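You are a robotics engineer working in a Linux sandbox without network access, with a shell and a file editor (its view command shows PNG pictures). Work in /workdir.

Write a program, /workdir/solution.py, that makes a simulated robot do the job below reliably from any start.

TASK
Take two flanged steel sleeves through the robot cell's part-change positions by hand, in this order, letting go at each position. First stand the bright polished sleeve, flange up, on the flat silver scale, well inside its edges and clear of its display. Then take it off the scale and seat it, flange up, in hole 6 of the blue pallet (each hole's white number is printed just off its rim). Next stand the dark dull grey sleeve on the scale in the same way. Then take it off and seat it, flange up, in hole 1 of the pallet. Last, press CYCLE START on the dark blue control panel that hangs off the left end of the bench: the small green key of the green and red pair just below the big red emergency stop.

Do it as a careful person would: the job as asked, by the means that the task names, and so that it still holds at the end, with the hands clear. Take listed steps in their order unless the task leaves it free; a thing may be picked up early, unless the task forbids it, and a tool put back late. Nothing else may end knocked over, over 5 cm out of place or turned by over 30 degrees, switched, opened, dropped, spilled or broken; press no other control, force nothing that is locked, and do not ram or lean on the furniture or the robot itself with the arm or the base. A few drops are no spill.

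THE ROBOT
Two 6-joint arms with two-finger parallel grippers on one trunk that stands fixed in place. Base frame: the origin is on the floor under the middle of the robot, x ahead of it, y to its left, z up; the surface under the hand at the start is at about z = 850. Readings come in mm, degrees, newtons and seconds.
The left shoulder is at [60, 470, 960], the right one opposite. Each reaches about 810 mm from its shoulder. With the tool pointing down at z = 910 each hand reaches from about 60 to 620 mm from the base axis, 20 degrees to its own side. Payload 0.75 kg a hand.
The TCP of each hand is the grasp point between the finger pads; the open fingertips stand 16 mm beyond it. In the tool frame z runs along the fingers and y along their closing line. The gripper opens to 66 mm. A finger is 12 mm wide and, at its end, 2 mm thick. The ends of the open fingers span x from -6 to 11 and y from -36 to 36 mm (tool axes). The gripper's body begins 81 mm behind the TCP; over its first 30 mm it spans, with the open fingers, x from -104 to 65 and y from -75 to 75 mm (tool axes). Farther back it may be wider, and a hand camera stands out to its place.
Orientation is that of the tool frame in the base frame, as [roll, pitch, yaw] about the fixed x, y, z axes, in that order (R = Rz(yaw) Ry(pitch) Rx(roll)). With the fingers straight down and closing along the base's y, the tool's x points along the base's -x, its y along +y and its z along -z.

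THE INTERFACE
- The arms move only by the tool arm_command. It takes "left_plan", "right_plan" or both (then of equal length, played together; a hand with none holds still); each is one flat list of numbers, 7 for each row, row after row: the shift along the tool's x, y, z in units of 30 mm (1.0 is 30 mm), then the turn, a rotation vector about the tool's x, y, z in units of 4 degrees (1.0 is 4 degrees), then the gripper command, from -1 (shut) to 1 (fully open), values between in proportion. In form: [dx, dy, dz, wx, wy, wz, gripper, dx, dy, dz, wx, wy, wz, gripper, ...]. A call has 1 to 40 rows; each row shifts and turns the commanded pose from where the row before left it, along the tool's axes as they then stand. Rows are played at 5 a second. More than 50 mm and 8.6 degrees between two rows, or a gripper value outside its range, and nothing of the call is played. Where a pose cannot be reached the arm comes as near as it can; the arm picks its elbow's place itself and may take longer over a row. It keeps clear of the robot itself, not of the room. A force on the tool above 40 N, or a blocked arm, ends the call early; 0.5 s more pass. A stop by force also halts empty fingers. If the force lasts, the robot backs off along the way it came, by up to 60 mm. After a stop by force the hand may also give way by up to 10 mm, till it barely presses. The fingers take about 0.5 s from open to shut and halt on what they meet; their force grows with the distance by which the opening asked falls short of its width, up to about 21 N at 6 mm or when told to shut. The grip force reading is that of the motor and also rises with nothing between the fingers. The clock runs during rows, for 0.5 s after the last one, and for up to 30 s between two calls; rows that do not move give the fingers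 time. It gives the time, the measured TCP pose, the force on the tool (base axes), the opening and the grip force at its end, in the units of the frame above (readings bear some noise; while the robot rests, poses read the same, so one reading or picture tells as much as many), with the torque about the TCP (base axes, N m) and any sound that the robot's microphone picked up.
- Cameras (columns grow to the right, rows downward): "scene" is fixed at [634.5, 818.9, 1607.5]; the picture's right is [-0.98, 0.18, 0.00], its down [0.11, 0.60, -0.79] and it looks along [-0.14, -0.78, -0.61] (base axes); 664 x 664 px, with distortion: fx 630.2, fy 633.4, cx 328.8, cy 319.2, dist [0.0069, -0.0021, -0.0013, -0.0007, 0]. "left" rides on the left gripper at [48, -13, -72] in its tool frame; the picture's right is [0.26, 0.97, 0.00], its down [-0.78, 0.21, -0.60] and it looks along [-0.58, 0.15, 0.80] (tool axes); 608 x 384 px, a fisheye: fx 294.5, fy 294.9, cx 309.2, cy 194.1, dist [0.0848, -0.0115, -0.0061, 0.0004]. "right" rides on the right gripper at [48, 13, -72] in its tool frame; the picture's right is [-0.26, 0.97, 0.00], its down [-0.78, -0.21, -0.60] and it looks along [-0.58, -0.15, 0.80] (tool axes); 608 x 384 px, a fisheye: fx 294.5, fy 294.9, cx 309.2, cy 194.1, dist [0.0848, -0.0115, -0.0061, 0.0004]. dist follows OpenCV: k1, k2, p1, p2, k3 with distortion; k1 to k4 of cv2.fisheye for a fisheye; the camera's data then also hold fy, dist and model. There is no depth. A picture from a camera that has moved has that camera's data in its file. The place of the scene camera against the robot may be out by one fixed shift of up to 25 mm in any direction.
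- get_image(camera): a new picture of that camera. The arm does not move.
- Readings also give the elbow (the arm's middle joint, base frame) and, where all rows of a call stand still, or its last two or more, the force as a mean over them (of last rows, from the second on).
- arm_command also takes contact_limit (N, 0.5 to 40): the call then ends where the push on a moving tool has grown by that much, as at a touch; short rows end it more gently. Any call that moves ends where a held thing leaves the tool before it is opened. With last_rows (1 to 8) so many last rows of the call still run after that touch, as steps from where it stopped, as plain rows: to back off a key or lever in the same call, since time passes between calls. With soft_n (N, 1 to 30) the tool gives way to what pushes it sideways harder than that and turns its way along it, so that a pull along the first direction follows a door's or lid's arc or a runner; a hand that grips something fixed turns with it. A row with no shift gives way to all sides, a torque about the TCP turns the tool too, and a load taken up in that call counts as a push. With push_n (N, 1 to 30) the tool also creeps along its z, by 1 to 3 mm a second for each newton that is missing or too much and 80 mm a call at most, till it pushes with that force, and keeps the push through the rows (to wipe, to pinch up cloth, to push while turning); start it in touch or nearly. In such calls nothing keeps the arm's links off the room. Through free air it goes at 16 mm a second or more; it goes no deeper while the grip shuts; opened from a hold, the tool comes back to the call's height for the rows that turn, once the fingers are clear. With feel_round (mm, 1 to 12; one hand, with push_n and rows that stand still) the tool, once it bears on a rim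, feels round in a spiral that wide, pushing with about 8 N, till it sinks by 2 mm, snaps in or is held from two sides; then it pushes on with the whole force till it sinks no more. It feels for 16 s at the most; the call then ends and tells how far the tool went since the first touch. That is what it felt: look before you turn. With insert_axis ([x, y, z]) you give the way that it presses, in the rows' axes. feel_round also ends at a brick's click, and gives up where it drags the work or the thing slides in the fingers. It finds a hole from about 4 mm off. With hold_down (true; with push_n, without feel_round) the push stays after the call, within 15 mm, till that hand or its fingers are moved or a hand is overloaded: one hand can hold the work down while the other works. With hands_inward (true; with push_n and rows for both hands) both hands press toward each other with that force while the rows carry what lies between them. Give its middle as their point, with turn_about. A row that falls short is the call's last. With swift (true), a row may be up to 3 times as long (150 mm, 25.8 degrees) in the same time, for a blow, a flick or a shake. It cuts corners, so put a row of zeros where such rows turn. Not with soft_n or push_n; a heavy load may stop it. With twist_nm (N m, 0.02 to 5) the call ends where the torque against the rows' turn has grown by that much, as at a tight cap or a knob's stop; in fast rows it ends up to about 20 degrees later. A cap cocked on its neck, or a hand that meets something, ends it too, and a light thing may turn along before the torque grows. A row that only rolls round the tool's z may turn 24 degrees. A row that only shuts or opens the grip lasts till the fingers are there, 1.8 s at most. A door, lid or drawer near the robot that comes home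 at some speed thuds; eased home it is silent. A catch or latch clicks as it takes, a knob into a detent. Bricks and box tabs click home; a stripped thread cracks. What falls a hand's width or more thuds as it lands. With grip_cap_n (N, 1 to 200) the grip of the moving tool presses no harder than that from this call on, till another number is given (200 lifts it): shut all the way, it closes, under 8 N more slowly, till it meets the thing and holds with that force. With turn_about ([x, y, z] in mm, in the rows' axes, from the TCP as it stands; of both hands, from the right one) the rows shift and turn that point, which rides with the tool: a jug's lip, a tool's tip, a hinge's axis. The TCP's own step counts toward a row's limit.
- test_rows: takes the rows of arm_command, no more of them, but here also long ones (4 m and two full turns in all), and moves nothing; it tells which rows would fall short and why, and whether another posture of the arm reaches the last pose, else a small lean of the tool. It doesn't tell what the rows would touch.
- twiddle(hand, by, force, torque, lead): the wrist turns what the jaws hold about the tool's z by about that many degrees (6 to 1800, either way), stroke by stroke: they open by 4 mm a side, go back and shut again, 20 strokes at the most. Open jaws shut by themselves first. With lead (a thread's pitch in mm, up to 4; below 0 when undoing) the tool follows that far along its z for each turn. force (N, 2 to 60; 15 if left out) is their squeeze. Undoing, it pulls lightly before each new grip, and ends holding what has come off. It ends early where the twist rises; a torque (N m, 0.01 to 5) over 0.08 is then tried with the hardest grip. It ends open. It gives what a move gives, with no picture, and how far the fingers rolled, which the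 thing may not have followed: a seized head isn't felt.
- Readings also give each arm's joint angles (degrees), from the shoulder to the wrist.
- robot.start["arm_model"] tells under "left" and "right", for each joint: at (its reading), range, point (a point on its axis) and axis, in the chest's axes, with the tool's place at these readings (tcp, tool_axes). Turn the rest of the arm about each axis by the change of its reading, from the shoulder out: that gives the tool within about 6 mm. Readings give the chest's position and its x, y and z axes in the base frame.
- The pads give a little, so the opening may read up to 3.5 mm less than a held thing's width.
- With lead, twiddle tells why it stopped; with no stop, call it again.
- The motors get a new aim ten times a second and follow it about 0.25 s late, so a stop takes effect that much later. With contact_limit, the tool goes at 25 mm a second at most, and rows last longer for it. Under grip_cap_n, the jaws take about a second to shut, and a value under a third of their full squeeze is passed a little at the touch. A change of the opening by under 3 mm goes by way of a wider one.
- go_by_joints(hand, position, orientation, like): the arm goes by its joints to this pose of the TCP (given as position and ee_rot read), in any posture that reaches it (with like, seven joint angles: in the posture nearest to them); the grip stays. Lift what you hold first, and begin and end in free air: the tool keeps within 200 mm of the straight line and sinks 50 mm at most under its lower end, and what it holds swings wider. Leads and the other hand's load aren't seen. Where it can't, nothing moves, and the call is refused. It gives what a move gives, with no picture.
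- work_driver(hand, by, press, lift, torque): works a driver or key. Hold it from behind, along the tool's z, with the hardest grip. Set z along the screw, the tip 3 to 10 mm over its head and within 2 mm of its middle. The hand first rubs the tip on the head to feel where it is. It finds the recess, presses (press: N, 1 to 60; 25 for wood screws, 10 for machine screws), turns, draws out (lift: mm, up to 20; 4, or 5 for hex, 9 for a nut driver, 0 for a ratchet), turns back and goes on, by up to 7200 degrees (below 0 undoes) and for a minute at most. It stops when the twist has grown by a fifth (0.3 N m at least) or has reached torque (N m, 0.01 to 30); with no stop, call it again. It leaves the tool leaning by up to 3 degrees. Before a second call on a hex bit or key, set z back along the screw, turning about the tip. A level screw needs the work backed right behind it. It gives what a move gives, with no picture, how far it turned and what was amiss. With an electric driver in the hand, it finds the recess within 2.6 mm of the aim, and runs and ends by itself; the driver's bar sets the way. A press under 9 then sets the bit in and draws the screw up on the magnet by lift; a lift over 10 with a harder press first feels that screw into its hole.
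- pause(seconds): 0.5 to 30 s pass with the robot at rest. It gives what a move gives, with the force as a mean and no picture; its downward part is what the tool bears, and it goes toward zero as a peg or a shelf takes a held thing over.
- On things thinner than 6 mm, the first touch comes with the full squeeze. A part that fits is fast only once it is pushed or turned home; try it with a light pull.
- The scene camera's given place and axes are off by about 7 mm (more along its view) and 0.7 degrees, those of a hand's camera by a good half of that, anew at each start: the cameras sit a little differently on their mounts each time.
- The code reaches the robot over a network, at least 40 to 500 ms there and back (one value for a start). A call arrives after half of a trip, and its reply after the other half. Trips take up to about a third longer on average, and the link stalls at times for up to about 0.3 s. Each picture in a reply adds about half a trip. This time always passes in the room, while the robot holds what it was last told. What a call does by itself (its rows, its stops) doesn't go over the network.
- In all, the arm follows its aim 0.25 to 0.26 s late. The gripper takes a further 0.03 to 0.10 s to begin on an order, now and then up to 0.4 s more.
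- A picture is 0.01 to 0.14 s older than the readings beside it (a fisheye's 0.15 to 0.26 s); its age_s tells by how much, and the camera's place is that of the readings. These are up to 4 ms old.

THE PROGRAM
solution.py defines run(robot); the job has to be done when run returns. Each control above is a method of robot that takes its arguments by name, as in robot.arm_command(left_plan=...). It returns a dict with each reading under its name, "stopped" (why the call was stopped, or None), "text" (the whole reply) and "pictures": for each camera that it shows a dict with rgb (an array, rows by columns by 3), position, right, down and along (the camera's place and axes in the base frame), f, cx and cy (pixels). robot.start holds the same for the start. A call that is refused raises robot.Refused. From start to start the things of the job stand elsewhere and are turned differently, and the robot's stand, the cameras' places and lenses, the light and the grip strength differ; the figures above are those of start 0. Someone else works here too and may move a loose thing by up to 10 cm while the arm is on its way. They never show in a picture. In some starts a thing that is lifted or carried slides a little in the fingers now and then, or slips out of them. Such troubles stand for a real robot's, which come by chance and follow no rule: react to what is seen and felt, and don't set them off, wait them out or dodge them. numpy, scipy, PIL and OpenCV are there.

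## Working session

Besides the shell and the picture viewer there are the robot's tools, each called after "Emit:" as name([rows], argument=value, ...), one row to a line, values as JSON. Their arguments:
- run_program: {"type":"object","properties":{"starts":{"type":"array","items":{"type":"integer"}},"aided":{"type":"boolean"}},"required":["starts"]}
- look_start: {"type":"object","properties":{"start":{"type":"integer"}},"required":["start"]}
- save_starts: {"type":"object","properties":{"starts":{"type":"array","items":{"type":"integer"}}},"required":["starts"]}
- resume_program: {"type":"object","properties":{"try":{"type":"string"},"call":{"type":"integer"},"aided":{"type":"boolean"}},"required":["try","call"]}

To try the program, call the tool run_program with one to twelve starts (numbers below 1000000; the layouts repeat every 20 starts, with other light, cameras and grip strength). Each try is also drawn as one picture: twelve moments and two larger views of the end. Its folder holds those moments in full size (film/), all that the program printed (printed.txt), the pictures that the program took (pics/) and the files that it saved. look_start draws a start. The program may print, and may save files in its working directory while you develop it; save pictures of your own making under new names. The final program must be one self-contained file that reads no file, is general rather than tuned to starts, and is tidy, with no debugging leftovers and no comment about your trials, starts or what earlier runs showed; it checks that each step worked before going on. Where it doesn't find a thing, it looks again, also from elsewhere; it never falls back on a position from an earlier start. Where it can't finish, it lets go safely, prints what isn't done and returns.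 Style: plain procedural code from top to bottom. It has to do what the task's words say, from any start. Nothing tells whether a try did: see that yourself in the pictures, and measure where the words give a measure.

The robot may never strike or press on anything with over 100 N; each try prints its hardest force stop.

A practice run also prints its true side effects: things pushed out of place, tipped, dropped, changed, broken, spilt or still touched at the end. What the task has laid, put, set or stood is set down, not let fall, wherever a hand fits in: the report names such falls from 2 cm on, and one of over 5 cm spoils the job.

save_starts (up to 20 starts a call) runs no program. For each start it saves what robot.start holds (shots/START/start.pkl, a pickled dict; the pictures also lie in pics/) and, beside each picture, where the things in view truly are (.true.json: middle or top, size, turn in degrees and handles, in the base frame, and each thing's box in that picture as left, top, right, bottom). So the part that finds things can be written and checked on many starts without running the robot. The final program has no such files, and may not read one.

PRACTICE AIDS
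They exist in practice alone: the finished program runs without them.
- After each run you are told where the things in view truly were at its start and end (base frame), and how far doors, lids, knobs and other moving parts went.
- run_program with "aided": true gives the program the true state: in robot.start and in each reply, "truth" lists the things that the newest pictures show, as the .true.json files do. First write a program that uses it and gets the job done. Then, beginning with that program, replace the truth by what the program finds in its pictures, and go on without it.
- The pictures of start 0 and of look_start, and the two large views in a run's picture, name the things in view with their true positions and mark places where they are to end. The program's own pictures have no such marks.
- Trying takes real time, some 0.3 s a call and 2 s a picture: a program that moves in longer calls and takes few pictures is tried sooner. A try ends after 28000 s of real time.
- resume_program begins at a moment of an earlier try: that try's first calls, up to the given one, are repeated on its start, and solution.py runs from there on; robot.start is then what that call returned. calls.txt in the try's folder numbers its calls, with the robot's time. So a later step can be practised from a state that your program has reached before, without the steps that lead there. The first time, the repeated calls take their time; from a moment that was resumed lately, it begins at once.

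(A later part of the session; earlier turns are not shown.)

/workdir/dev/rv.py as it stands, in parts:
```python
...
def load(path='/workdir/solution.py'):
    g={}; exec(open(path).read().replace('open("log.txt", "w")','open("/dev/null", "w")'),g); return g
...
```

```bash
cd /workdir; sed -n 1060,1330p solution.py
```

```text
def sight_held(arm, view):
    """Updates the pose of the held sleeve in the tool's frame. Tells whether it was seen."""
    p, R = held_pose(arm, view)
    for spread, lean in ((4, 3), (12, 8)):
        fit = fit_flange(view, p, R, spread, lean)
        if well_seen(fit, 0.65, 80):
            arm["held"] = view["tool_R"].T @ (fit["p"] - view["tool_p"]), view["tool_R"].T @ fit["R"]
            return True
    return False


def let_go(arm):
    arm["held"] = None
    set_grip(arm, 1.0)
    nudge(arm, 22 * UP - 12 * arm["R"][:, 2])
    nudge(arm, 30 * UP - 50 * arm["R"][:, 2], speed=15.0)


def close_on(arm, top, axes, R):
    """Shuts the fingers on the sleeve with this pose, if the tool has got to it. Tells whether it is held."""
    off = (grasp_pose(top, R, axes[:, 2]) - arm["p"]) @ R
    if (np.abs(off) < [4.5, 3, 6]).all():
        arm["held"] = (top - arm["p"]) @ arm["R"], arm["R"].T @ axes
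        set_grip(arm, -1.0)
        if holding(arm):
            return True
    let_go(arm)
    return False


def grasp(cell, arm, name, tilt):
    """Takes hold of a standing sleeve by its flange. Tells whether it is held."""
    R = leaning(arm, cell["sleeves"][name], tilt)
    go_over(arm, grasp_pose(cell["sleeves"][name], R) - 70 * R[:, 2] + 35 * UP, R)
    for spread, back, rise in ((22, 38, 0.9 * max(tilt - 25, 0)), (6, 0, 0)):
        if not sight_sleeve(cell, arm, name, spread):
            return False
        top = cell["sleeves"][name]
        R = leaning(arm, top, tilt)
        settle(arm, grasp_pose(top, R) - back * R[:, 2] + rise * UP, R, 1.0 + back / 40, 1.5 + back / 12)
    return close_on(arm, top, np.eye(3), R)


def room_on_bench(view, foot, half, step):
    """How far each point of a grid round foot lies from the bench's edges and from the things on it."""
    image, free, grid = top_view(view, warmth(view), foot, half, step)
    wood = (free > 0.5) & (image > 0.55 * np.percentile(image[free > 0.5], 80))
    wood = cv2.medianBlur(wood.astype(np.uint8), 5)
    bench = np.zeros_like(wood)
    if wood.any():
        cv2.fillConvexPoly(bench, cv2.convexHull(cv2.findNonZero(wood)), 1)
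    bare = cv2.medianBlur(bench & (wood | (free < 0.5)), 5)
    return step * cv2.distanceTransform(bare, cv2.DIST_L2, 5), grid


def slid_nearer(cell, arm, name):
    """Where a sleeve that is too far out for lifting can be slid to over bare bench, or None."""
    top, half, step = cell["sleeves"][name], 210.0, 3.0
    inward = (arm["shoulder"] - top) * LEVEL
    if place_of(cell, top) != "bench" or np.linalg.norm(inward) < LIFTING_RANGE:
        return None
    view = look_at(arm, top + 70 * unit(inward), 170)
    hide_sleeve(view, top, np.eye(3))
    room, grid = room_on_bench(view, top - SLEEVE_HEIGHT * UP, half, step)
    shifts = (grid[::2, ::2].reshape(-1, 3) - top) * LEVEL
    shifts = shifts[np.linalg.norm(shifts, axis=1) < 130]
    ways = shifts[:, None] * np.linspace(0, 1, 25)[:, None]
    gaps = [sample(room, (ways[..., 1::-1] + half) / step) - BODY_RADIUS]
    gaps += [np.linalg.norm((top + ways - other) * LEVEL, axis=2) - 2 * FLANGE_RADIUS - 15 for other in others(cell, name)]
    for thing, size in ((cell["pallet"], PALLET_HALF), (cell["scale"], SCALE_HALF)):
        outside = np.maximum(np.abs((top + ways - thing["p"]) @ thing["R"])[..., :2] - size, 0)
        gaps.append(np.linalg.norm(outside, axis=2) - BODY_RADIUS)
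    gaps = np.min(gaps, 0)
    clear = (gaps[:, -1] > 18) & (gaps.min(1) > np.minimum(gaps[:, 0] - 3, 18))
    gain = np.linalg.norm(inward) - np.maximum(np.linalg.norm(inward - shifts, axis=1), LIFTING_RANGE - 30)
    best = np.where(clear, gain - 0.25 * np.linalg.norm(shifts, axis=1), -np.inf).argmax()
    return top + shifts[best] if clear[best] and gain[best] > 15 else None


def slide(cell, arm, name, spot):
    """Slides the gripped sleeve along the bench, which bears its weight. Tells whether it is still in the fingers."""
    top, R = cell["sleeves"][name], arm["R"]
    goal = arm["p"] + spot - top
    for _ in range(14):
        shift = (goal - arm["p"]) * LEVEL
        if np.linalg.norm(shift) < 6 or not holding(arm):
            break
        easing = (arm["p"][2] + 12 - arm["aim_p"][2]) * UP
        nudge(arm, shift * min(1.0, 22 / np.linalg.norm(shift)) + easing, turn_to(arm, R), 4.0)
    cell["sleeves"][name] = spot + (arm["p"] - goal) * LEVEL
    return holding(arm)


def lift(arm, height):
    """Raises the held sleeve straight up by height, in steps that keep it over its spot. Tells whether it got there."""
    goal, R = arm["p"] + height * UP, arm["R"]
    for _ in range(24):
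        shift = goal - arm["p"]
        if shift[2] < 3 or not holding(arm) or nudge(arm, 0.8 * shift * LEVEL + 8 * UP, turn_to(arm, R)):
            break
    return holding(arm) and arm["p"][2] > goal[2] - 3


def lower(arm, goal, R, beyond=12.0):
    """Lowers the held sleeve straight down till it bears on something. Tells how far above goal the tool is then."""
    sinking, stalls = False, 0
    for _ in range(70):
        shift, height = goal - arm["p"], arm["p"][2]
        if stalls >= (1 if arm["force"][2] > 8.5 else 3) or shift[2] > beyond or not holding(arm):
            break
        steering = 0.0 if stalls else 0.6
        if nudge(arm, steering * shift * LEVEL - 4 * UP, steering * turn_to(arm, R)):
            break
        sunk = height - arm["p"][2]
        sinking = sinking or sunk > 2.5 or arm["force"][2] > 8.5
        stalls = stalls + 1 if sinking and sunk < 1.3 else 0
    return arm["p"][2] - goal[2]


def carrying_pose(arm, top):
    """The pose of the tool that holds the sleeve upright with its top at top."""
    R = facing(arm, top, righting(arm["R"] @ arm["held"][1][:, 2]) @ arm["R"])
    return top - R @ arm["held"][0], R


def carry_to(arm, poses, speed):
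    """Takes the loaded hand through the poses, aiming above them by as much as the arm sags now."""
    sag, droop = (arm["aim_p"][2] - arm["p"][2]) * UP, arm["R"].T @ arm["twist"] @ arm["aim_R"]
    return not steer(arm, [(p + sag, arm["twist"].T @ R @ droop) for p, R in poses], speed) and holding(arm)


def carry(cell, arm, name, spot):
    """Lifts the sleeve over what lies on its way and takes it to above spot. Tells whether it got there."""
    for attempt in range(3):
        way = np.linspace(arm["p"], spot, 30) * LEVEL
        tops = [spot * LEVEL + (cell["pallet"]["p"][2] + CLEARANCE + SLEEVE_HEIGHT) * UP]
        for other in others(cell, name):
            near = way[np.linalg.norm(way - other * LEVEL, axis=1) < 72]
            if len(near):
                tops.insert(0, near[-1] + (other[2] + CLEARANCE + SLEEVE_HEIGHT) * UP)
        poses = [carrying_pose(arm, top) for top in tops]
        if lift(arm, poses[0][0][2] - arm["p"][2]) and carry_to(arm, poses, 14.0 - 4 * attempt):
            return True
    return False


def sight_place(cell, arm, name, place, spread=8):
    """Looks at the held sleeve and at the place below it. Tells whether both were seen."""
    view = look(arm)
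    top, axes = held_pose(arm, view)
    seen = (view["p"] - top) @ axes[:, 2] > 6 and sight_held(arm, view)
    hide_sleeve(view, *held_pose(arm, view))
    for other in others(cell, name):
        hide_sleeve(view, other, np.eye(3))
    return align(cell, arm, view, place, spread=spread) and seen


def set_down(cell, arm, name, place, spot):
    """Stands or seats the held sleeve at spot. Tells whether it has got there."""
    depth = HOLE_DEPTH if place in HOLES else 0.0
    hovers = ((20, 1.0), (9, 1.0), (7, 0.8)) if depth else ((12, 2.0),)
    for _ in range(4):
        for gap, exactness in hovers:
            if not holding(arm) or not (sight_place(cell, arm, name, place) or place == "pallet"):
                return False
            settle(arm, *carrying_pose(arm, spot + (depth + gap) * UP), exactness, 4.0, tries=6)
        short = lower(arm, *carrying_pose(arm, spot))
        if abs(short) < (7 if depth else 11) and holding(arm):
            cell["sleeves"][name], cell["set_at"][name] = spot, place
            return True
        lift(arm, depth + CLEARANCE - short)
    return False


def nearest_spot(cell, arm, name, place):
    return min(spots_at(cell, name, place), key=lambda spot: np.linalg.norm(spot[0] - arm["shoulder"]) + 8 * spot[1])[0]


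def move_sleeve(cell, name, goals):
    """One move of a sleeve toward the first of its goals. Tells whether it ended where it was meant to."""
    hand, tilt, spot, place = plan_move(cell, name, goals)
    arm = use(cell, hand)
    nearer = slid_nearer(cell, arm, name)
    if nearer is not None:
        spot, place = nearer, "bench"
    if not grasp(cell, arm, name, tilt):
        return False
    cell["set_at"][name] = None
    if place == "bench":
        placed = slide(cell, arm, name, spot)
    else:
        placed = carry(cell, arm, name, spot) and set_down(cell, arm, name, place, spot)
    if not holding(arm):
        cell["sleeves"][name] = arm["p"]
    elif not placed:
        cell["mishaps"].append((hand, place))
        rest = nearest_spot(cell, arm, name, "pallet")
        if not (carry(cell, arm, name, rest) and set_down(cell, arm, name, "pallet", rest)):
            lower(arm, arm["p"], arm["R"], 150.0)
    nudge(arm, 4 * UP)
    let_go(arm)
    placed = placed and sight_sleeve(cell, arm, name, 14)
    return placed and place_of(cell, cell["sleeves"][name]) == place


# A sleeve on its side rests on its flange and its foot: the lean of its axis, and the height of its top's middle.
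LYING_TILT, LYING_HEIGHT = 76.0, 31.0
# The same for a sleeve that leans with its foot in a hole.
LEANING = ((16.0, 53.0), (28.0, 44.0), (39.0, 35.0), (50.0, 31.0), (61.0, 31.0))
# Points on the fingers and on the front of the gripper's body, in the tool's frame.
HAND_POINTS = np.array([[x, side * y, z] for side in (1, -1) for x, y, z in ((4, 36, 16), (16, 48, -20))]
                       + [[x, y, -81] for x in (65, 10, -45, -104) for y in (-75, -25, 25, 75)])


def ground_under(cell, points):
    """The height of the bench, the scale or the pallet at each point."""
    heights = np.full(len(points), bench_height(cell))
    for thing, half in ((cell["scale"], SCALE_HALF), (cell["pallet"], PALLET_HALF)):
        heights[(np.abs((points - thing["p"]) @ thing["R"])[:, :2] < half + 5).all(1)] = thing["p"][2]
    return heights


def headroom(cell, name, points):
    """How far the points stay from the ground, from the other sleeve and from the fixture behind the scale."""
    behind_scale = points[:, 0] - cell["scale"]["p"][0] - SCALE_HALF[0]
    gaps = [points[:, 2] - ground_under(cell, points), np.maximum(-behind_scale, points[:, 1] - FIXTURE_LEFT)]
    for other in others(cell, name):
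        gaps.append(np.maximum(np.linalg.norm((points - other) * LEVEL, axis=1) - FLANGE_RADIUS - 8, points[:, 2] - other[2]))
    return np.min(gaps)


def changed_places(cell, overview):
    """Where the scene camera shows something of a sleeve's size that differs from its first picture."""
    change = np.log((overview["rgb"] + 20) / (cell["first_picture"] + 20))
    change = np.clip(np.abs(change - np.median(change, (0, 1))).max(2) - 0.06, 0, 0.3)
    image, _, grid = top_view(overview, change, cell["pallet"]["p"] + [60, -100, 10], 280, 5.0)
    score = cv2.GaussianBlur(image, (0, 0), 4) - 0.7 * cv2.GaussianBlur(image, (0, 0), 14)
    return [grid[row, column] for value, row, column in peaks(score, 8, 13) if value > 0.06]


def fallen_poses(cell, place):
    """How a fallen sleeve may lie or lean in a hole near a place: groups of tops, each with its axes."""
    headings = [turn(heading * UP) for heading in range(0, 360, 12)]
    poses = []
    for tile in level_grid(48, 48):
        tops = place + tile + level_grid(22, 4)
        tops[:, 2] = ground_under(cell, tops) + LYING_HEIGHT
        poses += [(tops, R @ turn([0, LYING_TILT, 0])) for R in headings]
    for hole in HOLES.values():
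        feet = cell["pallet"]["p"] + cell["pallet"]["R"] @ hole + level_grid(12, 4)
        for tilt, height in LEANING * int(np.linalg.norm(feet.mean(0) - place) < 75):
            top = np.array([SLEEVE_HEIGHT * np.sin(np.radians(tilt)), 0, height])
            poses += [(feet + R @ top, R @ turn([0, tilt, 0])) for R in headings]
    return poses


def sight_fallen(view, fallen, spread):
    """The pose of a fallen sleeve, seen anew within about spread mm of where it was, or None."""
    fit = find_sleeve(view, [(fallen["p"] + level_grid(spread, 4) + rise * spread * UP, turn(swing * spread * UP) @ fallen["R"])
                             for rise in (-0.4, 0, 0.4) for swing in (-0.3, 0, 0.3)])
    return fit if well_seen(fit, 0.45, 60) else None


def wrist_angles(arm, p, R):
    """How far the wrist has to bend, and the tool to roll about the fingers, for a pose."""
    wrist = wrist_of(arm, p, R)
    dip = np.degrees(np.arccos(min(np.linalg.norm(wrist) / STRAIGHT_ARM, 1.0)))
    forearm = turn(dip * unit(np.cross(UP, wrist))) @ unit(wrist)
    hinge = np.cross(forearm, R[:, 2]) @ R
    return np.degrees([np.arccos(forearm @ R[:, 2]), np.arctan2(hinge[0], hinge[1])])
```

```bash
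cd /workdir; sed -n 1330,1700p solution.py
```

```text
def picking_pose(fallen, tilt, roll):
    """The tool's pose that would lean by tilt if the sleeve stood, rolled about the sleeve's axis."""
    axis = fallen["R"][:, 2]
    R = turn(roll * axis) @ tool_axes(heading_of(axis), tilt - np.degrees(np.arccos(axis[2])))
    return grasp_pose(fallen["p"], R, axis), R


def picking_cost(cell, arm, name, fallen, tilt, roll):
    p, R = picking_pose(fallen, tilt, roll)
    room = headroom(cell, name, HAND_POINTS @ R.T + p)
    reach = np.linalg.norm(wrist_of(arm, p + 40 * UP, R))
    bend, spin = wrist_angles(arm, p, R)
    if room < 1 or reach > EASY_REACH or not 15 < bend < 120 or abs(spin) > 165:
        return np.inf
    cost = 0.1 * abs(spin) + 20 * abs(R[2, 1]) + abs(tilt - 36) + 4 * max(8 - room, 0) + max(reach - LOADED_REACH, 0)
    return cost + 30 * cell["mishaps"].count((arm["hand"], "fallen"))


def look_for_fallen(cell, name, overview):
    """The pose of a fallen sleeve that a hand can get at, with the hand, tilt and roll for that; or None."""
    for place in sorted(changed_places(cell, overview), key=lambda place: np.linalg.norm(place - cell["sleeves"][name])):
        arm = arm_for(cell, place)
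        view = look_at(arm, place, 150, 5.0)
        for other in others(cell, name):
            hide_sleeve(view, other, np.eye(3))
        fallen = find_sleeve(view, fallen_poses(cell, place))
        fallen = sight_fallen(look_at(arm, fallen["p"], 70, 25.0), fallen, 16) if well_seen(fallen, 0.5, 80) else None
        if fallen is not None:
            cost, *picking = min((picking_cost(cell, arm, name, fallen, tilt, roll), hand, tilt, roll)
                                 for hand, arm in cell["arms"].items() for tilt in range(28, 45, 4) for roll in range(0, 360, 6))
            if np.isfinite(cost):
                return fallen, *picking
    return None


def roll_tool(arm, degrees):
    """Rolls the tool about the fingers."""
    return steer(arm, [(arm["aim_p"], arm["aim_R"] @ turn(part * degrees * UP)) for part in (0.5, 1.0)], 15.0)


def grasp_fallen(arm, fallen, tilt, roll):
    """Takes hold of a fallen sleeve by its flange. Tells whether it is held."""
    p, R = picking_pose(fallen, tilt, roll)
    above = p - 60 * R[:, 2] + 45 * UP
    spin = wrist_angles(arm, above, R)[1]
    if go_over(arm, above, R @ turn(-spin * UP)) or roll_tool(arm, spin):
        return False
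    for spread, back in ((28, 48), (8, 30), (4, 0)):
        seen = sight_fallen(look(arm), fallen, spread)
        if seen is None and back:
            return False
        fallen = seen or fallen
        p, R = picking_pose(fallen, tilt, roll)
        settle(arm, p - back * R[:, 2], R, 1.0 + spread / 10, 1.5 + spread / 5)
    return close_on(arm, fallen["p"], fallen["R"], R)


def unwind(arm):
    roll_tool(arm, -wrist_angles(arm, arm["aim_p"], arm["aim_R"])[1])


def stand_up(cell, name, fallen, hand, tilt, roll):
    """Picks up a sleeve that has fallen over and stands it on the pallet or, with the right hand, on the scale."""
    arm, place = use(cell, hand), "pallet" if hand == "left" else "scale"
    cell["mishaps"].append((hand, "fallen"))
    cell["sleeves"][name] = fallen["p"]
    if grasp_fallen(arm, fallen, tilt, roll):
        spot = nearest_spot(cell, arm, name, place)
        p, R = carrying_pose(arm, spot * LEVEL + (cell["pallet"]["p"][2] + 2 * SLEEVE_HEIGHT) * UP)
        stood = lift(arm, 40) and carry_to(arm, [(0.7 * arm["p"] * LEVEL + p * [0.3, 0.3, 1], arm["R"])], 10.0)
        if stood:
            unwind(arm)
            stood = carry_to(arm, [(p, R)], 10.0)
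        if stood:
            sight_place(cell, arm, name, place, 16)
            settle(arm, *carrying_pose(arm, spot + 25 * UP), 3.0, 6.0)
            stood = set_down(cell, arm, name, place, spot)
        if not stood:
            lower(arm, arm["p"], arm["R"], 150.0)
        nudge(arm, 4 * UP)
        let_go(arm)
    nudge(arm, 40 * UP, speed=15.0)
    unwind(arm)


def survey(cell):
    """Finds the pallet, the scale and both sleeves, and stands up a sleeve that has fallen over."""
    for _ in range(4):
        for arm in cell["arms"].values():
            park(arm)
        overview, before = scene_view(cell), cell["scene_shift"]
        cell.setdefault("first_picture", overview["rgb"])
        survey_pallet(cell, overview)
        overview["p"] = overview["p"] + cell["scene_shift"] - before
        standing = name_sleeves(cell, standing_sleeves(cell, overview))
        if len(standing) == 2:
            cell["sleeves"] = standing
            return
        if standing and cell["sleeves"]:
            cell["sleeves"].update(standing)
            name = next(name for name in SEATS if name not in standing)
            found = look_for_fallen(cell, name, overview)
            if found is not None:
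                stand_up(cell, name, *found)
    raise Unfinished("a sleeve was found neither standing nor lying where a hand can pick it up")


def bring(cell, name, goals):
    for _ in range(10):
        if place_of(cell, cell["sleeves"][name]) == cell["set_at"].get(name) == goals[0]:
            return
        if not move_sleeve(cell, name, goals):
            survey(cell)
    raise Unfinished(f"the {name} sleeve did not get to its place")


def check_seats(cell):
    """Looks whether both sleeves still sit in their holes, and seats again one that does not."""
    for _ in range(3):
        arm, seated = use(cell, "left"), []
        for name, hole in SEATS.items():
            hover(arm, cell["sleeves"][name], 80, 15.0)
            seated.append(sight_sleeve(cell, arm, name, 22) and place_of(cell, cell["sleeves"][name]) == hole)
        if all(seated):
            return
        survey(cell)
        for name, hole in SEATS.items():
            bring(cell, name, (hole,))
    raise Unfinished("the sleeves were not both seen in their holes")


FINGERTIP = np.array([4.0, 0.0, 15.5])
# The key is at the end of its travel when it pushes back harder than this.
KEY_HOME_FORCE = 5.0


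def look_for_key(arm):
    set_grip(arm, 1.0)
    for side, height, heading in ((-50, 130, -12), (-130, 130, -25), (0, 130, 10), (-50, 200, -12), (-50, 70, -12)):
        swing_to(arm, arm["shoulder"] + [450, side, height], tool_axes(heading, 88))
        key = find_key(look(arm))
        if well_seen(key, 0.7, 70):
            return key
    raise Unfinished("the CYCLE START key was not found")


def pressing_axes(arm, key):
    """Fingers square to the panel, or turned from that toward the arm's own line as far as the reach demands."""
    square = tool_axes(heading_of(key["R"][:, 0]), 90)
    line = key["p"] - arm["shoulder"]
    swing = turn_of(tool_axes(heading_of(line), 90 + np.degrees(np.arcsin(unit(line)[2]))) @ square.T)
    for part in np.linspace(0, 1, 11):
        R = turn(part * swing) @ square
        if np.linalg.norm(wrist_of(arm, key["p"] - R @ FINGERTIP, arm["twist"].T @ R)) < EASY_REACH:
            break
    return R


def sight_key(arm, key):
    """The key's pose, seen anew from close by, or None."""
    view = look(arm)
    starts = [key["p"]] + [p for p, _ in key_pairs(view) if np.linalg.norm(p - key["p"]) < 40]
    fit = clearest(fit_key(view, p, key["R"], close=True) for p in starts)
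    red, green, _ = sample(view["rgb"], project(view, upright_ring(fit["p"], 1, 12)[0])).mean(0)
    return dict(p=fit["p"], R=key["R"]) if well_seen(fit, 0.6, 40) and green > red else None


def advance(arm, goal, R, step):
    """Takes the tool along its fingers as far as goal, steering onto the line through it, and ends early at a click.

    Steady steps keep each joint turning one way, so that its friction does not make the tool hunt."""
    for _ in range(25):
        off = (goal - arm["p"]) @ R
        if off[2] < 1:
            return True
        if nudge(arm, R @ [*np.clip(0.7 * off[:2], -2 * step, 2 * step), step], 0.5 * turn_to(arm, R)) or arm["clicked"]:
            break
    return False


def press_key(arm, key):
    """One approach to the key with the shut fingers. Tells whether it clicked."""
    R = pressing_axes(arm, key)
    arm["grip"] = -1.0
    travel(arm, [(key["p"] - R @ (FINGERTIP + [0, 0, gap]) + rise * UP, R) for gap, rise in ((170, 15), (120, 0))])
    for gap, step in ((70, 12.0), (32, 7.0), (7, 4.0)):
        key = sight_key(arm, key)
        if key is None or not advance(arm, key["p"] - R @ (FINGERTIP + [0, 0, gap]), R, step):
            return False
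    if np.hypot(*((key["p"] - arm["p"]) @ R - FINGERTIP)[:2]) > 4.5:
        return False
    friction = arm["force"]
    advance(arm, key["p"] - R @ (FINGERTIP - [0, 0, 7]), R, 1.6)
    if not arm["clicked"]:
        return False
    for _ in range(3):
        if (friction - arm["force"]) @ R[:, 2] > KEY_HOME_FORCE or nudge(arm, 0.8 * R[:, 2]):
            break
    return True


def press_cycle_start(cell):
    arm = use(cell, "left")
    park(arm)
    for _ in range(5):
        clicked = press_key(arm, look_for_key(arm))
        nudge(arm, -25 * arm["R"][:, 2])
        nudge(arm, -110 * arm["R"][:, 2], speed=15.0)
        if clicked:
            return
    raise Unfinished("CYCLE START did not click")


def clear_hands(cell):
    """Sets down whatever is still held and takes both hands away from the work."""
    for arm in cell["arms"].values():
        try:
            if arm["held"] is not None and holding(arm):
                lower(arm, arm["p"], arm["R"], 150.0)
            if arm["held"] is not None:
                let_go(arm)
            park(arm)
        except cell["robot"].Refused as reason:
            print(f"The {arm['hand']} hand could not be taken away: {reason}")


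def run(robot):
    cell = dict(robot=robot, arms={hand: make_arm(robot, hand) for hand in SIDE}, scene_shift=np.zeros(3),
                sleeves={}, set_at={}, mishaps=[])
    to_do = [step for name, hole in SEATS.items()
             for step in (f"stand the {name} sleeve on the scale", f"seat the {name} sleeve in hole {hole}")]
    to_do += ["check both seats", "press CYCLE START"]
    try:
        survey(cell)
        for name, hole in SEATS.items():
            for goals in (("scale", hole), (hole,)):
                bring(cell, name, goals)
                to_do.pop(0)
        for step in (check_seats, press_cycle_start):
            step(cell)
            to_do.pop(0)
    except (Unfinished, robot.Refused) as reason:
        print(f"Stopped, because {reason}. Not done: {'; '.join(to_do)}.")
    clear_hands(cell)
```

```bash
cd /workdir; grep -n "wrist_now" dev/*.py | head; cat dev/ln.sh; echo; tail -32 runs/025_start126/log.txt | cut -c1-220; echo ------; tail -26 runs/025_start127/log.txt | cut -c1-220
```

```text
dev/exp3.py:5:    print(tag, arm["p"], "lagz %.0f" % (arm["p"] - arm["aim_p"])[2], "rho %.0f" % np.linalg.norm(wrist_now(arm)), "tilt %.1f" % np.degrees(np.arccos(-arm["R"][2, 2])), "Fout %.0f F %.0f" % (arm["force"] @ w, np.linalg.norm(arm["force"])), np.array(CALLS[-1]["q"])[[1, 3]], arm["opening"])
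dev/job.py:301:    dbg("grasp off", off, "reach", np.linalg.norm(wrist_now(arm)))  # DBG
dev/job.py:428:            dbg("carried", arm["p"], "lag", arm["p"] - arm["aim_p"], arm["opening"], "reach", np.linalg.norm(wrist_now(arm)))  # DBG
dev/mot.py:156:def wrist_now(arm):
#!/bin/sh
# ln.sh dir from to [drop]
sed -n "$2,$3p" $1/log.txt | sed 's/  */ /g; s/\[ /[/g; s/ \]/]/g' | grep -Ev "${4:-^ settled}" | awk '/\[look/{printf "%s", $2" "; next} {print}' | cut -c1-125

key [ 827.2  390.8 1127.6] [ -2.   -5.3 -24.9] sh 0.91 n 140
  [look 51 left]
   key [ 836.5  390.7 1119.5] [ -3.   -2.8 -25.3] sh 1.00 n 80 off [ 9.3 -0.1 -8.1]
    advance [ 9.9  0.2 59.1] lag [ 8.7  0.9 -3.3] [ -2.8  -0.1 -17.7]
    advance [ 1.7 -0.2 46.1] lag [ 9.9  1.1 -2.4] [ -4.6   0.3 -18.9]
    advance [ 0.5  1.  33.9] lag [ 9.9  0.1 -2.1] [ -3.2   0.5 -18.1]
    advance [ 0.3  1.4 21.6] lag [ 9.8 -1.  -1.9] [ -3.6  -0.9 -20.2]
    advance [-1.6  1.1 10.5] lag [11.5 -1.7 -2.8] [ -2.8  -1.  -20.2]
    advance [-0.4  0.5 -1.8] lag [11.5 -1.9 -2.4] [ -3.5  -1.4 -21.8]
  [look 52 left]
   key [ 836.6  392.2 1116.5] [ -2.8  -0.8 -26.3] sh 0.99 n 80 off [ 0.   1.5 -3. ]
    advance [ 2.4  1.9 35.4] lag [11.5 -1.9 -2.4] [ -3.5  -1.4 -21.8]
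    advance [ 0.2  0.3 28.1] lag [12.1 -1.6 -2.1] [ -3.   -1.9 -22.5]
    advance [-0.4  0.4 21.3] lag [12.5 -1.9 -2.3] [ -2.3  -1.1 -22. ]
    advance [ 0.6 -0.3 14.7] lag [11.8 -1.5 -2.7] [ -2.7  -1.4 -23.9]
    advance [0.5 0.2 6.9] lag [11.4 -1.8 -1.9] [ -3.   -1.2 -25.4]
    advance [-0.3 -0.2 -0.9] lag [11.9 -1.5 -1.1] [ -2.   -0.6 -26. ]
  [look 53 left]
   key [ 835.6  392.4 1114.6] [ -3.    0.2 -27. ] sh 0.91 n 76 off [-1.   0.2 -1.9]
    advance [ 1.4 -0.1 22.8] lag [11.9 -1.5 -1.1] [ -2.   -0.6 -26. ]
    advance [ 0.3 -0.5 18.9] lag [12.1 -1.1 -1.3] [ -3.7  -0.8 -27. ]
    advance [ 0.2 -2.4 15.3] lag [11.9  1.1 -1.6] [ -3.8  -2.1 -27.3]
    advance [-1.8  0.1 11.3] lag [13.7  0.3 -1.7] [ -5.5  -1.4 -24.3]
    advance [0.6 0.4 7. ] lag [12.6 -0.1 -1.4] [ -3.4  -3.1 -28.2]
    advance [0.7 0.7 2.9] lag [12.  -0.7 -1.3] [ -4.4  -3.2 -28.5]
    advance [-0.1  0.6 -1.2] lag [12.3 -1.  -1.2] [ -3.9  -4.2 -29.5]
    advance [-0.1  0.6 12.8] lag [12.3 -1.  -1.2] [ -3.9  -4.2 -29.5]
    advance [-0.9  0.6 11.9] lag [13.1 -1.5 -1.9] [ -3.6  -4.8 -29.3]
SOUND heard: click
STOPPED stopped in row 2 (left hand): the force on the tool passed its limit at 40 N (the readings [ 818.4  396.4 1114.5] [11.3 -0.3  1.1]
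clicked True
SOUND heard: click, click, click, click
------
    advance [-1.7 -0.  10.6] lag [12.   1.2 -2.9] [ -4.3   0.3 -22.9]
    advance [-1.2  2.3 -1.3] lag [12.7 -1.2 -3. ] [ -3.6  -2.  -23.8]
  [look 45 left]
   key [ 835.3  317.  1115.6] [ -1.7   1.7 -26.5] sh 0.95 n 80 off [-1.2  1.7 -0.4]
    advance [-1.1  3.8 35.1] lag [12.7 -1.2 -3. ] [ -3.6  -2.  -23.8]
    advance [ 1.3  2.3 28. ] lag [11.1 -2.3 -2.9] [ -4.7  -1.  -20.4]
    advance [-0.2  0.3 21.1] lag [11.7 -1.9 -3. ] [ -3.8  -1.  -26.4]
    advance [ 0.   0.3 13.2] lag [11.6 -2.2 -2.1] [ -3.1   0.2 -27.2]
    advance [-1.2 -1.8  6.3] lag [12.8 -0.3 -2.2] [ -3.4   0.4 -28.8]
    advance [-1.1  0.4 -0.8] lag [13.5 -1.2 -2.1] [ -4.2  -0.6 -30. ]
  [look 46 left]
   key [ 834.8  317.7 1115.7] [ -1.6   2.5 -26.5] sh 0.86 n 70 off [-0.5  0.6  0.1]
    advance [-1.4  0.9 23.6] lag [13.5 -1.2 -2.1] [ -4.2  -0.6 -30. ]
    advance [-0.1 -0.7 20.2] lag [13.2 -0.2 -2.7] [ -3.3  -0.9 -30.4]
    advance [-0.7 -0.9 15.2] lag [13.9  0.5 -1.7] [ -4.    0.1 -32.3]
    advance [ 0.4  1.1 11. ] lag [13.3 -0.9 -1.5] [ -3.4  -1.7 -33.3]
    advance [-0.3  0.1  6.8] lag [13.7 -0.6 -1.3] [ -2.9  -0.9 -22. ]
    advance [-0.   0.2  3.4] lag [13.6 -0.9 -1.9] [ -4.   -1.1 -35.7]
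    advance [ 0.3  0.1 -0.8] lag [13.3 -0.9 -1.7] [ -3.7  -0.2 -35.4]
    advance [ 0.3  0.1 13.2] lag [13.3 -0.9 -1.7] [ -3.7  -0.2 -35.4]
    advance [-0.1  0.2 11.7] lag [13.4 -1.  -1.8] [ -2.8  -0.7 -36.5]
SOUND heard: click, click
STOPPED stopped in row 2 (left hand): the force on the tool passed its limit at 40 N (the readings [ 816.8  322.  1115.6] [-6.9  1.5 -0.3]
STOPPED stopped in row 2 (left hand): the force on the tool passed its limit at 40 N (the readings [ 817.   321.9 1115.7] [-7.8  0.7 -0.4]
clicked True
SOUND heard: click, click, click
```

```bash
cd /workdir; sed -n 15,80p runs/025_start128/log.txt | cut -c1-200; ls runs/025_start128; tail -20 runs/025_start128/printed.txt | cut -c1-300
```

```text
   flange [619.7 -32.5 909.2] [-1.   0.5 -0. ] sh 0.84 n 234 rings 0.761 shine -0.459
shines -0.03 -0.92
PLAN polished [432.9 172.1 909.1] bench -> left 22.00 [391.9   8.8 938.8] pallet None
  [look 5 left]
   sight [431.3 170.6 909.9] [ 0.1  0.1 -0.2] sh 0.82 n 233 off [-1.6 -1.5  0.8]
   settled 2 [ 1.1 -0.2 -3.9] lag [0.2 1.6 2.4]
  [look 6 left]
   sight [431.1 170.6 909.3] [-0.4 -0.1  0.2] sh 0.87 n 236 off [-0.3  0.2 -0.7]
   settled 4 [ 0.1 -0.3  0.6] lag [ 0.8 -1.8  0.9]
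grasp off [-0.5 -0.1 -0.5] reach 418.89
opening 57.20
    lift [ 0.  0. 48.] lag [ 0.2 -1.   0.5] [-1.7  0.6  2.7] 57.20 [0. 0. 0.]
    lift [ 1.7 -1.5 48. ] lag [-1.5  0.5 -7.5] [-5.6  3.9 -5.7] 57.20 [-0.6 -0.6 -0.1]
    lift [ 3.3 -2.4 46.9] lag [ -4.5   2.6 -14.4] [ -9.8   5.5 -10.1] 57.20 [-1.1 -1.3 -0.3]
    lift [ 0.3 -0.4 44.8] lag [ -4.1   2.6 -20.3] [ 2.4 -2.5 -9.4] 57.20 [-0.4 -0.6 -0.1]
    lift [-0.6 -1.8 43.9] lag [ -3.4   4.3 -27.4] [  5.5  -3.  -13.8] 57.20 [-0.6 -0.6 -0.1]
    lift [-0.5 -1.  36.2] lag [ -3.1   4.9 -27.7] [  2.3  -1.  -15.6] 57.20 [ 0.1 -0.1 -0. ]
    lift [-0.1 -0.1 29.1] lag [ -3.1   4.8 -28.6] [  2.    0.2 -16.1] 57.20 [0.  0.3 0. ]
    lift [-0.8  1.7 20.4] lag [ -2.3   3.1 -27.9] [  1.1  -0.2 -15.8] 57.20 [-0.   0.3  0. ]
    lift [ 1.   2.2 13.7] lag [ -3.4   1.2 -29.2] [ -0.1  -1.8 -16.2] 57.20 [ 0.1 -0.3  0.1]
STOPPED stopped in row 3 (left hand): the held thing left the tool; the commanded pose is now the  [434.  170.3 957.1] [ 4.1 -3.7  1.4]
    lift [ 0.   0.  -3.9] lag [0. 0. 0.] [ 4.1 -3.7  1.4] 0.20 [0. 0. 0.]
    lift [ 0.   0.  -3.9] lag [0. 0. 0.] [ 4.1 -3.7  1.4] 0.20 [0. 0. 0.]
NOW polished False [434.  170.3 957.1] bench
pallet scene [391.9 -29.9 877.2] [-0.3  0.5  0.1] sh 1.00 n 276
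  [look 7 right]
pallet right [392.3 -30.4 877. ] [-0.1 -0.1  0. ] sh 1.00 n 243
  [look 8 right]
scale [ 399.  -253.6  869.1] [ 1.3 -0.4  0.2] sh 0.95 n 189 match 0.821 display 0.035
twist right [ 0.7 -2.5  2.4] shift [0. 0. 0.]
  [look 9 left]
pallet left [391.8 -29.4 876.6] [0.2 0.1 0.1] sh 0.98 n 255
twist left [ 1.  -0.2 -3.1] shift [ 2.3 -1.9 -2.6]
   flange [621.9 -30.1 904.2] [-2.1 -1.4 -0. ] sh 0.66 n 238 rings 0.618 shine -0.468
   flange [606.4 -13.  927.6] [-1.1  0.1  0. ] sh 0.62 n 237 rings 0.613 shine -0.463
  [look 10 left]
   flange [619.2 -31.7 910. ] [-0.7  0.5 -0. ] sh 0.83 n 237 rings 0.768 shine -0.463
  [look 11 left]
  [look 12 left]
  [look 13 left]
   flange [619.6 -32.  908.9] [-0.7  0.2 -0. ] sh 0.73 n 237 rings 0.713 shine -0.458
   flange [617.5 -30.7 910.8] [-0.3  1.3 -0.2] sh 0.74 n 237 rings 0.511 shine -0.463
  [look 14 left]
  [look 15 left]
  [look 16 right]
shines -0.93
  [look 17 left]
   sleeve [370.6 124.4 878.6] [  85.2   38.5 -107.4] sh 0.47 n 160 match 0.877
  [look 18 left]
   sleeve [379.4 115.2 876. ] [  85.    36.7 -109.7] sh 0.54 n 312 match 0.999
  [look 19 left]
   sleeve [376.1 113.3 879.3] [  84.4   39.4 -114.1] sh 0.56 n 277 match 1.117
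EVENT fallen ['left', 40, 0] 10.23 [376.1 113.3 879.3] -134.25 74.69
  [look 20 left]
   sleeve [379.9 112.2 875.8] [  85.8   40.2 -113.1] sh 0.65 n 325 match 1.232
   settled 2 [-0.1  0.5 -2.3] lag [ 0.5 -2.6  7.1]
  [look 21 left]
   sleeve [376.7 113.2 875.8] [  85.7   40.9 -114.3] sh 0.65 n 318 match 1.153
   settled 1 [-0.3  0.1 -1.3] lag [ 0.9 -2.7  4.5]
  [look 22 left]
   sleeve [375.9 112.9 876.3] [  85.4   41.  -114.4] sh 0.69 n 317 match 1.221
STOPPED stopped in row 4 (left hand): the force on the tool passed its limit at 44 N (the readings [377.5 108.4 891.4] [ 1.5 -3.7  1.4]
   NOT settled [ -0.2   5.8 -15.8] [1.6 1.4 0.8] lag [0. 0. 0.]
grasp off [-6.2 -4.3 16.1] reach 507.11
pallet scene [395.  -29.  875.9] [-0.3  0.4 -0.8] sh 1.00 n 276
  [look 23 right]
calls.pkl
calls.txt
film
film.png
log.txt
looks.pkl
pics
printed.txt
solution.py
```

```bash
cd /workdir; n=$(grep -n "^key " runs/025_start131/log.txt | head -1 | cut -d: -f1); sed -n "$n,\$p" runs/025_start131/log.txt | sed 's/  */ /g; s/\[ /[/g' | cut -c1-150
```

```text
key [821.1 344.3 1127.1] [-1.1 -7.6 -10.9] sh 0.95 n 140
 [look 44 left]
 key [837.3 343.7 1123.2] [-4.5 -6.7 -12.1] sh 0.84 n 80 off [16.2 -0.7 -3.9]
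 advance [6.7 2.8 66.5] lag [9.3 -0.7 -3.6] [-3.4 0.6 -16.3]
 advance [1.5 2.3 53.8] lag [9.9 -2.2 -2.9] [-4.3 -0.1 -16.2]
 advance [-0.3 0.4 41. ] lag [10.6 -1.9 -2.1] [-3. -1. -16.4]
 advance [0. -0.7 29.3] lag [10.5 -1.1 -2.4] [-3.5 -1.2 -17.5]
 advance [-0. -0.4 17.3] lag [10.5 -0.9 -2.4] [-3.7 -0.4 -18.3]
 advance [-0. -0.3 5.6] lag [10.5 -0.7 -2.6] [-2.8 -1. -18.6]
 advance [-1. -0.4 -6.7] lag [11.5 -0.4 -2.4] [-3.9 -0.5 -20.5]
 [look 45 left]
 key [834.6 342.7 1120.8] [-6.1 -5. -13.5] sh 0.69 n 80 off [-2.7 -1. -2.4]
 advance [0.9 -1.8 28.3] lag [11.5 -0.4 -2.4] [-3.9 -0.5 -20.5]
 advance [0.4 -1.9 21.5] lag [11.3 1. -2.6] [-4. -1. -20.6]
 advance [-0.7 -1.8 14.2] lag [12.1 2.2 -2.3] [-4.2 0.3 -22.6]
 advance [-1.2 -0.2 7. ] lag [13.1 1.8 -2.1] [-2.9 1.1 -22.5]
 advance [-0.8 0.3 -0.4] lag [13.6 1.4 -1.6] [-3.1 0.9 -24.3]
 [look 46 left]
 key [833.4 342.5 1119.9] [-6.7 -4.5 -12.8] sh 0.48 n 71 off [-1.2 -0.2 -0.9]
clicked False
 [look 47 left]
key [823.8 344.6 1124. ] [0.1 -5.7 -25.1] sh 0.93 n 140
 [look 48 left]
 key [831.9 344.3 1121.2] [0.3 -1.7 -24.8] sh 1.00 n 80 off [8.1 -0.2 -2.8]
 advance [3.5 0.7 59.2] lag [9.6 0.4 -3.8] [-2.6 1.4 -15.7]
 advance [0.7 1.2 46.2] lag [10. -0.6 -2.8] [-3.1 1.5 -15.7]
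 advance [-0.1 1.5 34.4] lag [10.4 -1.7 -3. ] [-3.8 -1.2 -16.3]
 advance [0.1 0.5 22.1] lag [10.2 -1.7 -2.7] [-3.8 -0.6 -17.7]
 advance [-0.3 -0.7 10. ] lag [10.6 -0.9 -2.6] [-3.3 -0.4 -18.2]
 advance [-0.8 -0.9 -2. ] lag [11.3 -0.3 -2.6] [-4.3 -0.5 -20.2]
 [look 49 left]
 key [831.2 343.3 1119.5] [0.5 0.9 -24.7] sh 0.96 n 80 off [-0.7 -1. -1.7]
 advance [0.7 -2. 35.2] lag [11.3 -0.3 -2.6] [-4.3 -0.5 -20.2]
 advance [-0.4 0.2 28. ] lag [11.9 -1.1 -2.4] [-3.4 -1.2 -20.2]
 advance [0.1 -1.2 21.2] lag [11.7 0.2 -2.6] [-3.4 0.5 -20.6]
 advance [-0.3 -1.6 14. ] lag [12.1 1.4 -2.4] [-3.7 0.4 -22.7]
 advance [0.1 -1. 6.6] lag [11.9 1.9 -2.1] [-2.8 0.7 -21.5]
 advance [-0.5 0.7 -0.6] lag [12.4 0.9 -1.8] [-3.9 -0.6 -23.5]
 [look 50 left]
 key [830.4 343.1 1118.3] [0.7 1.5 -25.2] sh 0.92 n 73 off [-0.7 -0.3 -1.2]
 advance [0.6 0.3 23.5] lag [12.4 0.9 -1.8] [-3.9 -0.6 -23.5]
 advance [0. 0.9 19.5] lag [12.5 0.1 -1.9] [-3.9 -0.4 -24.9]
 advance [-0.4 1.4 15.7] lag [12.9 -1. -2.1] [-3.7 0.2 -25.7]
 advance [-0.1 -0.3 11.7] lag [12.9 -0.3 -2. ] [-3.5 0.4 -25.5]
 advance [-0.4 -0.3 7.4] lag [13.3 -0.1 -1.8] [-2.9 -0.3 -25.3]
 advance [0.4 2.1 3.2] lag [12.8 -2.3 -1.5] [-2.9 -1.9 -27.1]
 advance [-0.4 0.8 -0.6] lag [13.3 -2.4 -1.8] [-2. -0.6 -28.5]
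 advance [-0.4 0.8 13.4] lag [13.3 -2.4 -1.8] [-2. -0.6 -28.5]
 advance [-0.4 -1.1 11.4] lag [13.6 -1.2 -1.4] [-3.1 -0.1 -27.6]
 advance [-0.5 -1.1 9.6] lag [13.9 -0.4 -1.2] [-4.5 -2.2 -28.9]
SOUND heard: click
SOUND heard: click
STOPPED stopped in row 2 (left hand): the force on the tool passed its limit at 40 N (the readings [815.1 348.8 1118.2] [4.7 -0.2 -0.5]
clicked True
SOUND heard: click, click, click, click
```

```bash
cd /workdir; cat dev/kf.py; for d in runs/01[3-9]_* runs/02[0-5]_*; do [ -f $d/log.txt ] && grep -q "^clicked" $d/log.txt && echo "$(basename $d) $(grep '^key ' $d/log.txt | tail -1 | sed 's/  */ /g' | cut -c1-28) maxF $(grep advance $d/log.txt | sed 's/.*\[//; s/\]//' | awk '{if ($3<m) m=$3} END{print m}') $(grep '^clicked' $d/log.txt | tr '\n' ' ' | sed 's/clicked //g')"; done
```

```text
import sys,pickle,numpy as np
np.set_printoptions(precision=1,suppress=True)
for d in sys.argv[1:]:
    C=pickle.load(open(d+'/calls.pkl','rb')); L=open(d+'/log.txt').read().split('\n')
    n=max(i for i,l in enumerate(L) if l.startswith('clicked'))
    k=max(i for i,c in enumerate(C) if c['line']<=n)
    z=C[k]['aim_R'][:,2]; p0=C[k]['p']
    def cl(i):
        return sum(l.count('click') for l in L[C[i]['line']:C[i+1]['line']] if l.startswith('SOUND'))
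    print(d[-12:],' | '.join('%.1f F%.0f%s%s'%((C[i]['p']-p0)@z,C[i]['F']@z,'c'*cl(i),'!' if C[i]['stopped'] else '') for i in range(k-6,k+2)))
013_start21 key [ 766.7 392.4 1121.6] [  maxF -17.6 False False False False False 
013_start22 key [ 817.4 345.9 1086.6] [  maxF -27.7 False False False True 
013_start28 key [ 811. 342.4 1112. ] [ - maxF -24.2 False False False False False 
013_start32 key [ 767. 354.1 1102.9] [ - maxF -22.3 True 
015_start26 key [ 826.2 395.9 1126.6] [  maxF -31. True 
015_start28 key [ 816.2 352.1 1125.6] [  maxF -25.4 True 
015_start34 key [ 764.4 445.7 1124.2] [  maxF -22.3 True 
015_start41 key [ 774.1 399.6 1119.1] [  maxF -20.9 True 
015_start49 key [ 769. 391.1 1128.8] [ 0 maxF -22.8 True 
017_start40 key [ 821.4 386.7 1115.8] [  maxF -24. True 
017_start43 key [ 824.6 388.5 1128. ] [  maxF -25.7 True 
017_start44 key [ 771.1 365.5 1104.2] [  maxF -21.4 True 
017_start45 key [ 820.9 444.9 1133. ] [  maxF -23.6 True 
017_start47 key [ 826. 320.5 1117.4] [ - maxF -36.5 True 
017_start50 key [ 809. 350.5 1116.9] [ - maxF -22.8 True 
018_start51 key [ 820. 350.8 1128.9] [ - maxF -27.6 True 
018_start53 key [ 775.7 376.8 1114.1] [  maxF -21.4 True 
018_start55 key [ 818. 446.4 1125.6] [ 1 maxF -23.9 True 
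018_start56 key [ 783.3 401.1 1124.4] [  maxF -20.8 True 
018_start57 key [ 824.1 372.4 1105.4] [  maxF -31.9 True 
018_start58 key [ 776.4 411.3 1114.9] [  maxF -18.3 True 
018_start59 key [ 820.3 415.7 1118.7] [  maxF -23. True 
024_start120 key [ 827.5 389.2 1115.5] [  maxF -27.2 True 
024_start121 key [ 774.3 398. 1121. ] [ - maxF -20.4 True 
024_start122 key [ 816.2 328.6 1103.5] [  maxF -30.6 True 
024_start123 key [ 828.3 391.8 1125.3] [  maxF -28.5 True 
024_start125 key [ 824.3 438.3 1131.2] [  maxF -22.8 True 
024_start9 key [ 765.5 399.2 1136. ] [  maxF -22.1 True 
025_start126 key [ 827.2 390.8 1127.6] [  maxF -29.5 True 
025_start127 key [ 828.2 315.9 1119.2] [  maxF -36.5 True 
025_start128 key [ 817.7 354.5 1121.3] [  maxF -24.8 True 
025_start129 key [ 763.5 403.2 1135.3] [  maxF -22.5 True 
025_start130 key [ 812.3 360.2 1118.7] [  maxF -25.1 True 
025_start131 key [ 823.8 344.6 1124. ] [  maxF -28.9 False True 
025_start132 key [ 770.8 352.2 1098.8] [  maxF -20.7 True 
025_start134 key [ 763.5 441.2 1130.5] [  maxF -21.6 True 
```

```bash
cd /workdir; cat dev/dbg.py; cat > dev/kw.py <<'E'
import sys,pickle,numpy as np
np.set_printoptions(precision=1,suppress=True)
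for d in sys.argv[1:]:
    try:
        C=pickle.load(open(d+'/calls.pkl','rb')); L=open(d+'/log.txt').read().split('\n')
        n=max(i for i,l in enumerate(L) if l.startswith('clicked'))
    except Exception as e: continue
    k=max(i for i,c in enumerate(C) if c['line']<=n)
    print(d[-12:], ' '.join('q4 %.1f F%.0f'%(C[i]['q'][3], C[i]['F']@C[k]['aim_R'][:,2]) for i in range(k-4,k+1)), C[k]['q'])
E
python3 dev/kw.py runs/017_start47 runs/025_start127 runs/025_start126 runs/018_start57 runs/024_start122 runs/025_start129; python3 - <<'E'
import pickle,numpy as np
s=pickle.load(open('/workdir/shots/7/start.pkl','rb'))
print(s['arm_model']['left'], s['chest position'])
E
grep -o '"name": "[^"]*CYCLE[^}]*' -i shots/7/pics/*scene*.true.json | head -3; ls shots/7 shots/7/pics
```

```text
np.set_printoptions(suppress=True, precision=1, linewidth=200)  # DBG
LOG = []  # DBG
def dbg(*a):  # DBG
    LOG.append(" ".join("%.2f" % x if isinstance(x, (float, np.floating)) else str(x) for x in a))  # DBG
    open("log.txt", "w").write("\n".join(LOG) + "\n")  # DBG
LOOKS = []  # DBG
def dbg_look(arm):  # DBG
    import pickle  # DBG
    LOOKS.append({k: arm[k] for k in ("hand", "mount", "opening", "twist", "shift", "held")})  # DBG
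    pickle.dump(LOOKS, open("looks.pkl", "wb"))  # DBG
    dbg("  [look %d %s]" % (len(LOOKS) - 1, arm["hand"]))  # DBG
def fs(f):  # DBG
    return "None" if f is None else "%s %s sh %.2f n %d" % (f["p"], turn_of(f["R"]), f["share"], f["seen"]) + "".join(" %s %.3f" % (k, f[k]) for k in ("rings", "match", "display", "shine") if k in f)  # DBG
CALLS = []  # DBG
def dbg_call(arm, reply, p, R):  # DBG
    import pickle  # DBG
    arm["text"] = reply["text"]  # DBG
    h = arm["hand"]  # DBG
    CALLS.append(dict(hand=h, q=reply[h + "_joint angles"], F=arm["force"], held=arm["held"] is not None, p=arm["p"] - arm["shift"], aim=p - arm["shift"], aim_R=R, t=reply["time"], stopped=reply["stopped"], line=len(LOG)))  # DBG
    pickle.dump(CALLS, open("calls.pkl", "wb"))  # DBG
    for l in reply["text"].splitlines():  # DBG
        if any(w in l.lower() for w in ("sound", "heard", "click", "thud")): dbg("SOUND", l[:200])  # DBG
def dbg_truth(arm):  # DBG
    if "truth" in arm["robot"].start:  # DBG
        t = [(t["name"][0], t["centre"], t["tilt"]) for t in arm["robot"].get_image(camera="scene")["truth"] if "sleeve" in t["name"]]  # DBG
        dbg("EVENT  true", t, "tool tilt", np.degrees(np.arccos(-arm["R"][2, 2])), "open", arm["opening"])  # DBG
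/017_start47 q4 45.1 F-37 q4 43.6 F-36 q4 42.6 F-29 q4 41.1 F-39 q4 40.8 F12 [10.7, 52.4, 0.0, 40.8, 1.3, -13.4, -1.8]
025_start127 q4 43.5 F-35 q4 42.4 F-37 q4 41.0 F-7 q4 41.0 F-7 q4 40.8 F-8 [10.9, 52.4, 0.0, 40.8, 3.3, -13.4, -4.1]
025_start126 q4 48.3 F-30 q4 47.7 F-30 q4 46.4 F-31 q4 46.4 F-29 q4 45.8 F11 [6.2, 48.5, 0.0, 45.8, 19.0, -12.5, -15.6]
/018_start57 q4 50.5 F-29 q4 48.3 F-32 q4 47.6 F-32 q4 46.3 F-30 q4 45.0 F-30 [7.4, 50.4, 0.0, 45.0, -7.3, -15.5, 4.1]
024_start122 q4 48.2 F-30 q4 47.0 F-30 q4 45.9 F-29 q4 44.6 F-16 q4 44.5 F-30 [9.8, 50.3, 0.0, 44.5, -28.4, -17.8, 26.2]
025_start129 q4 68.1 F-21 q4 66.1 F-21 q4 65.9 F-21 q4 65.8 F-22 q4 64.9 F-29 [0.1, 34.4, 0.0, 64.9, -69.1, -27.5, 69.1]
{'at': [0.01, -19.3, 0.0, 90.91, -0.04, 108.82, 0.03], 'range': [[-175.0, 175.0], [-104.0, 70.0], [0.0, 0.0], [2.0, 178.0], [-175.0, 175.0], [-105.0, 126.0], [-175.0, 175.0]], 'point': [[60.0, 470.0, -48.0], [60.0, 470.0, 0.0], [60.0, 470.0, 0.0], [17.1, 470.0, 302.8], [206.8, 470.0, 365.9], [301.7, 469.9, 397.5], [301.0, 470.0, 292.7]], 'axis': [[0.0, 0.0, -1.0], [0.0002, 1.0, 0.0], [0.0, 0.0, 0.0], [0.0002, 1.0, 0.0], [-0.9489, 0.0002, -0.3154], [0.0, 1.0, 0.0007], [0.0075, -0.0007, 1.0]], 'slides': [False, False, False, False, False, False, False], 'tcp': [300.3, 470.1, 197.7], 'tool_axes': [[-1.0, -0.0014, 0.0067], [-0.0014, 1.0, 0.0007], [-0.0067, 0.0007, -1.0]]} [-0.0, -0.2, 959.9]
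"name": "cycle start key", "centre": [830.0, 324.0, 1118.0], "handles": [[828.0, 325.0, 1118.0]], "moves": "slides", "axis": [0.9, -0.44, 0.0], "now": -0.0, "shut_open": [0.0, 2.0], "box": [65, 526, 76, 545]
shots/7:
pics
start.pkl

shots/7/pics:
000_left.json
000_left.png
000_left.true.json
000_right.json
000_right.png
000_right.true.json
000_scene.json
000_scene.png
000_scene.true.json
```

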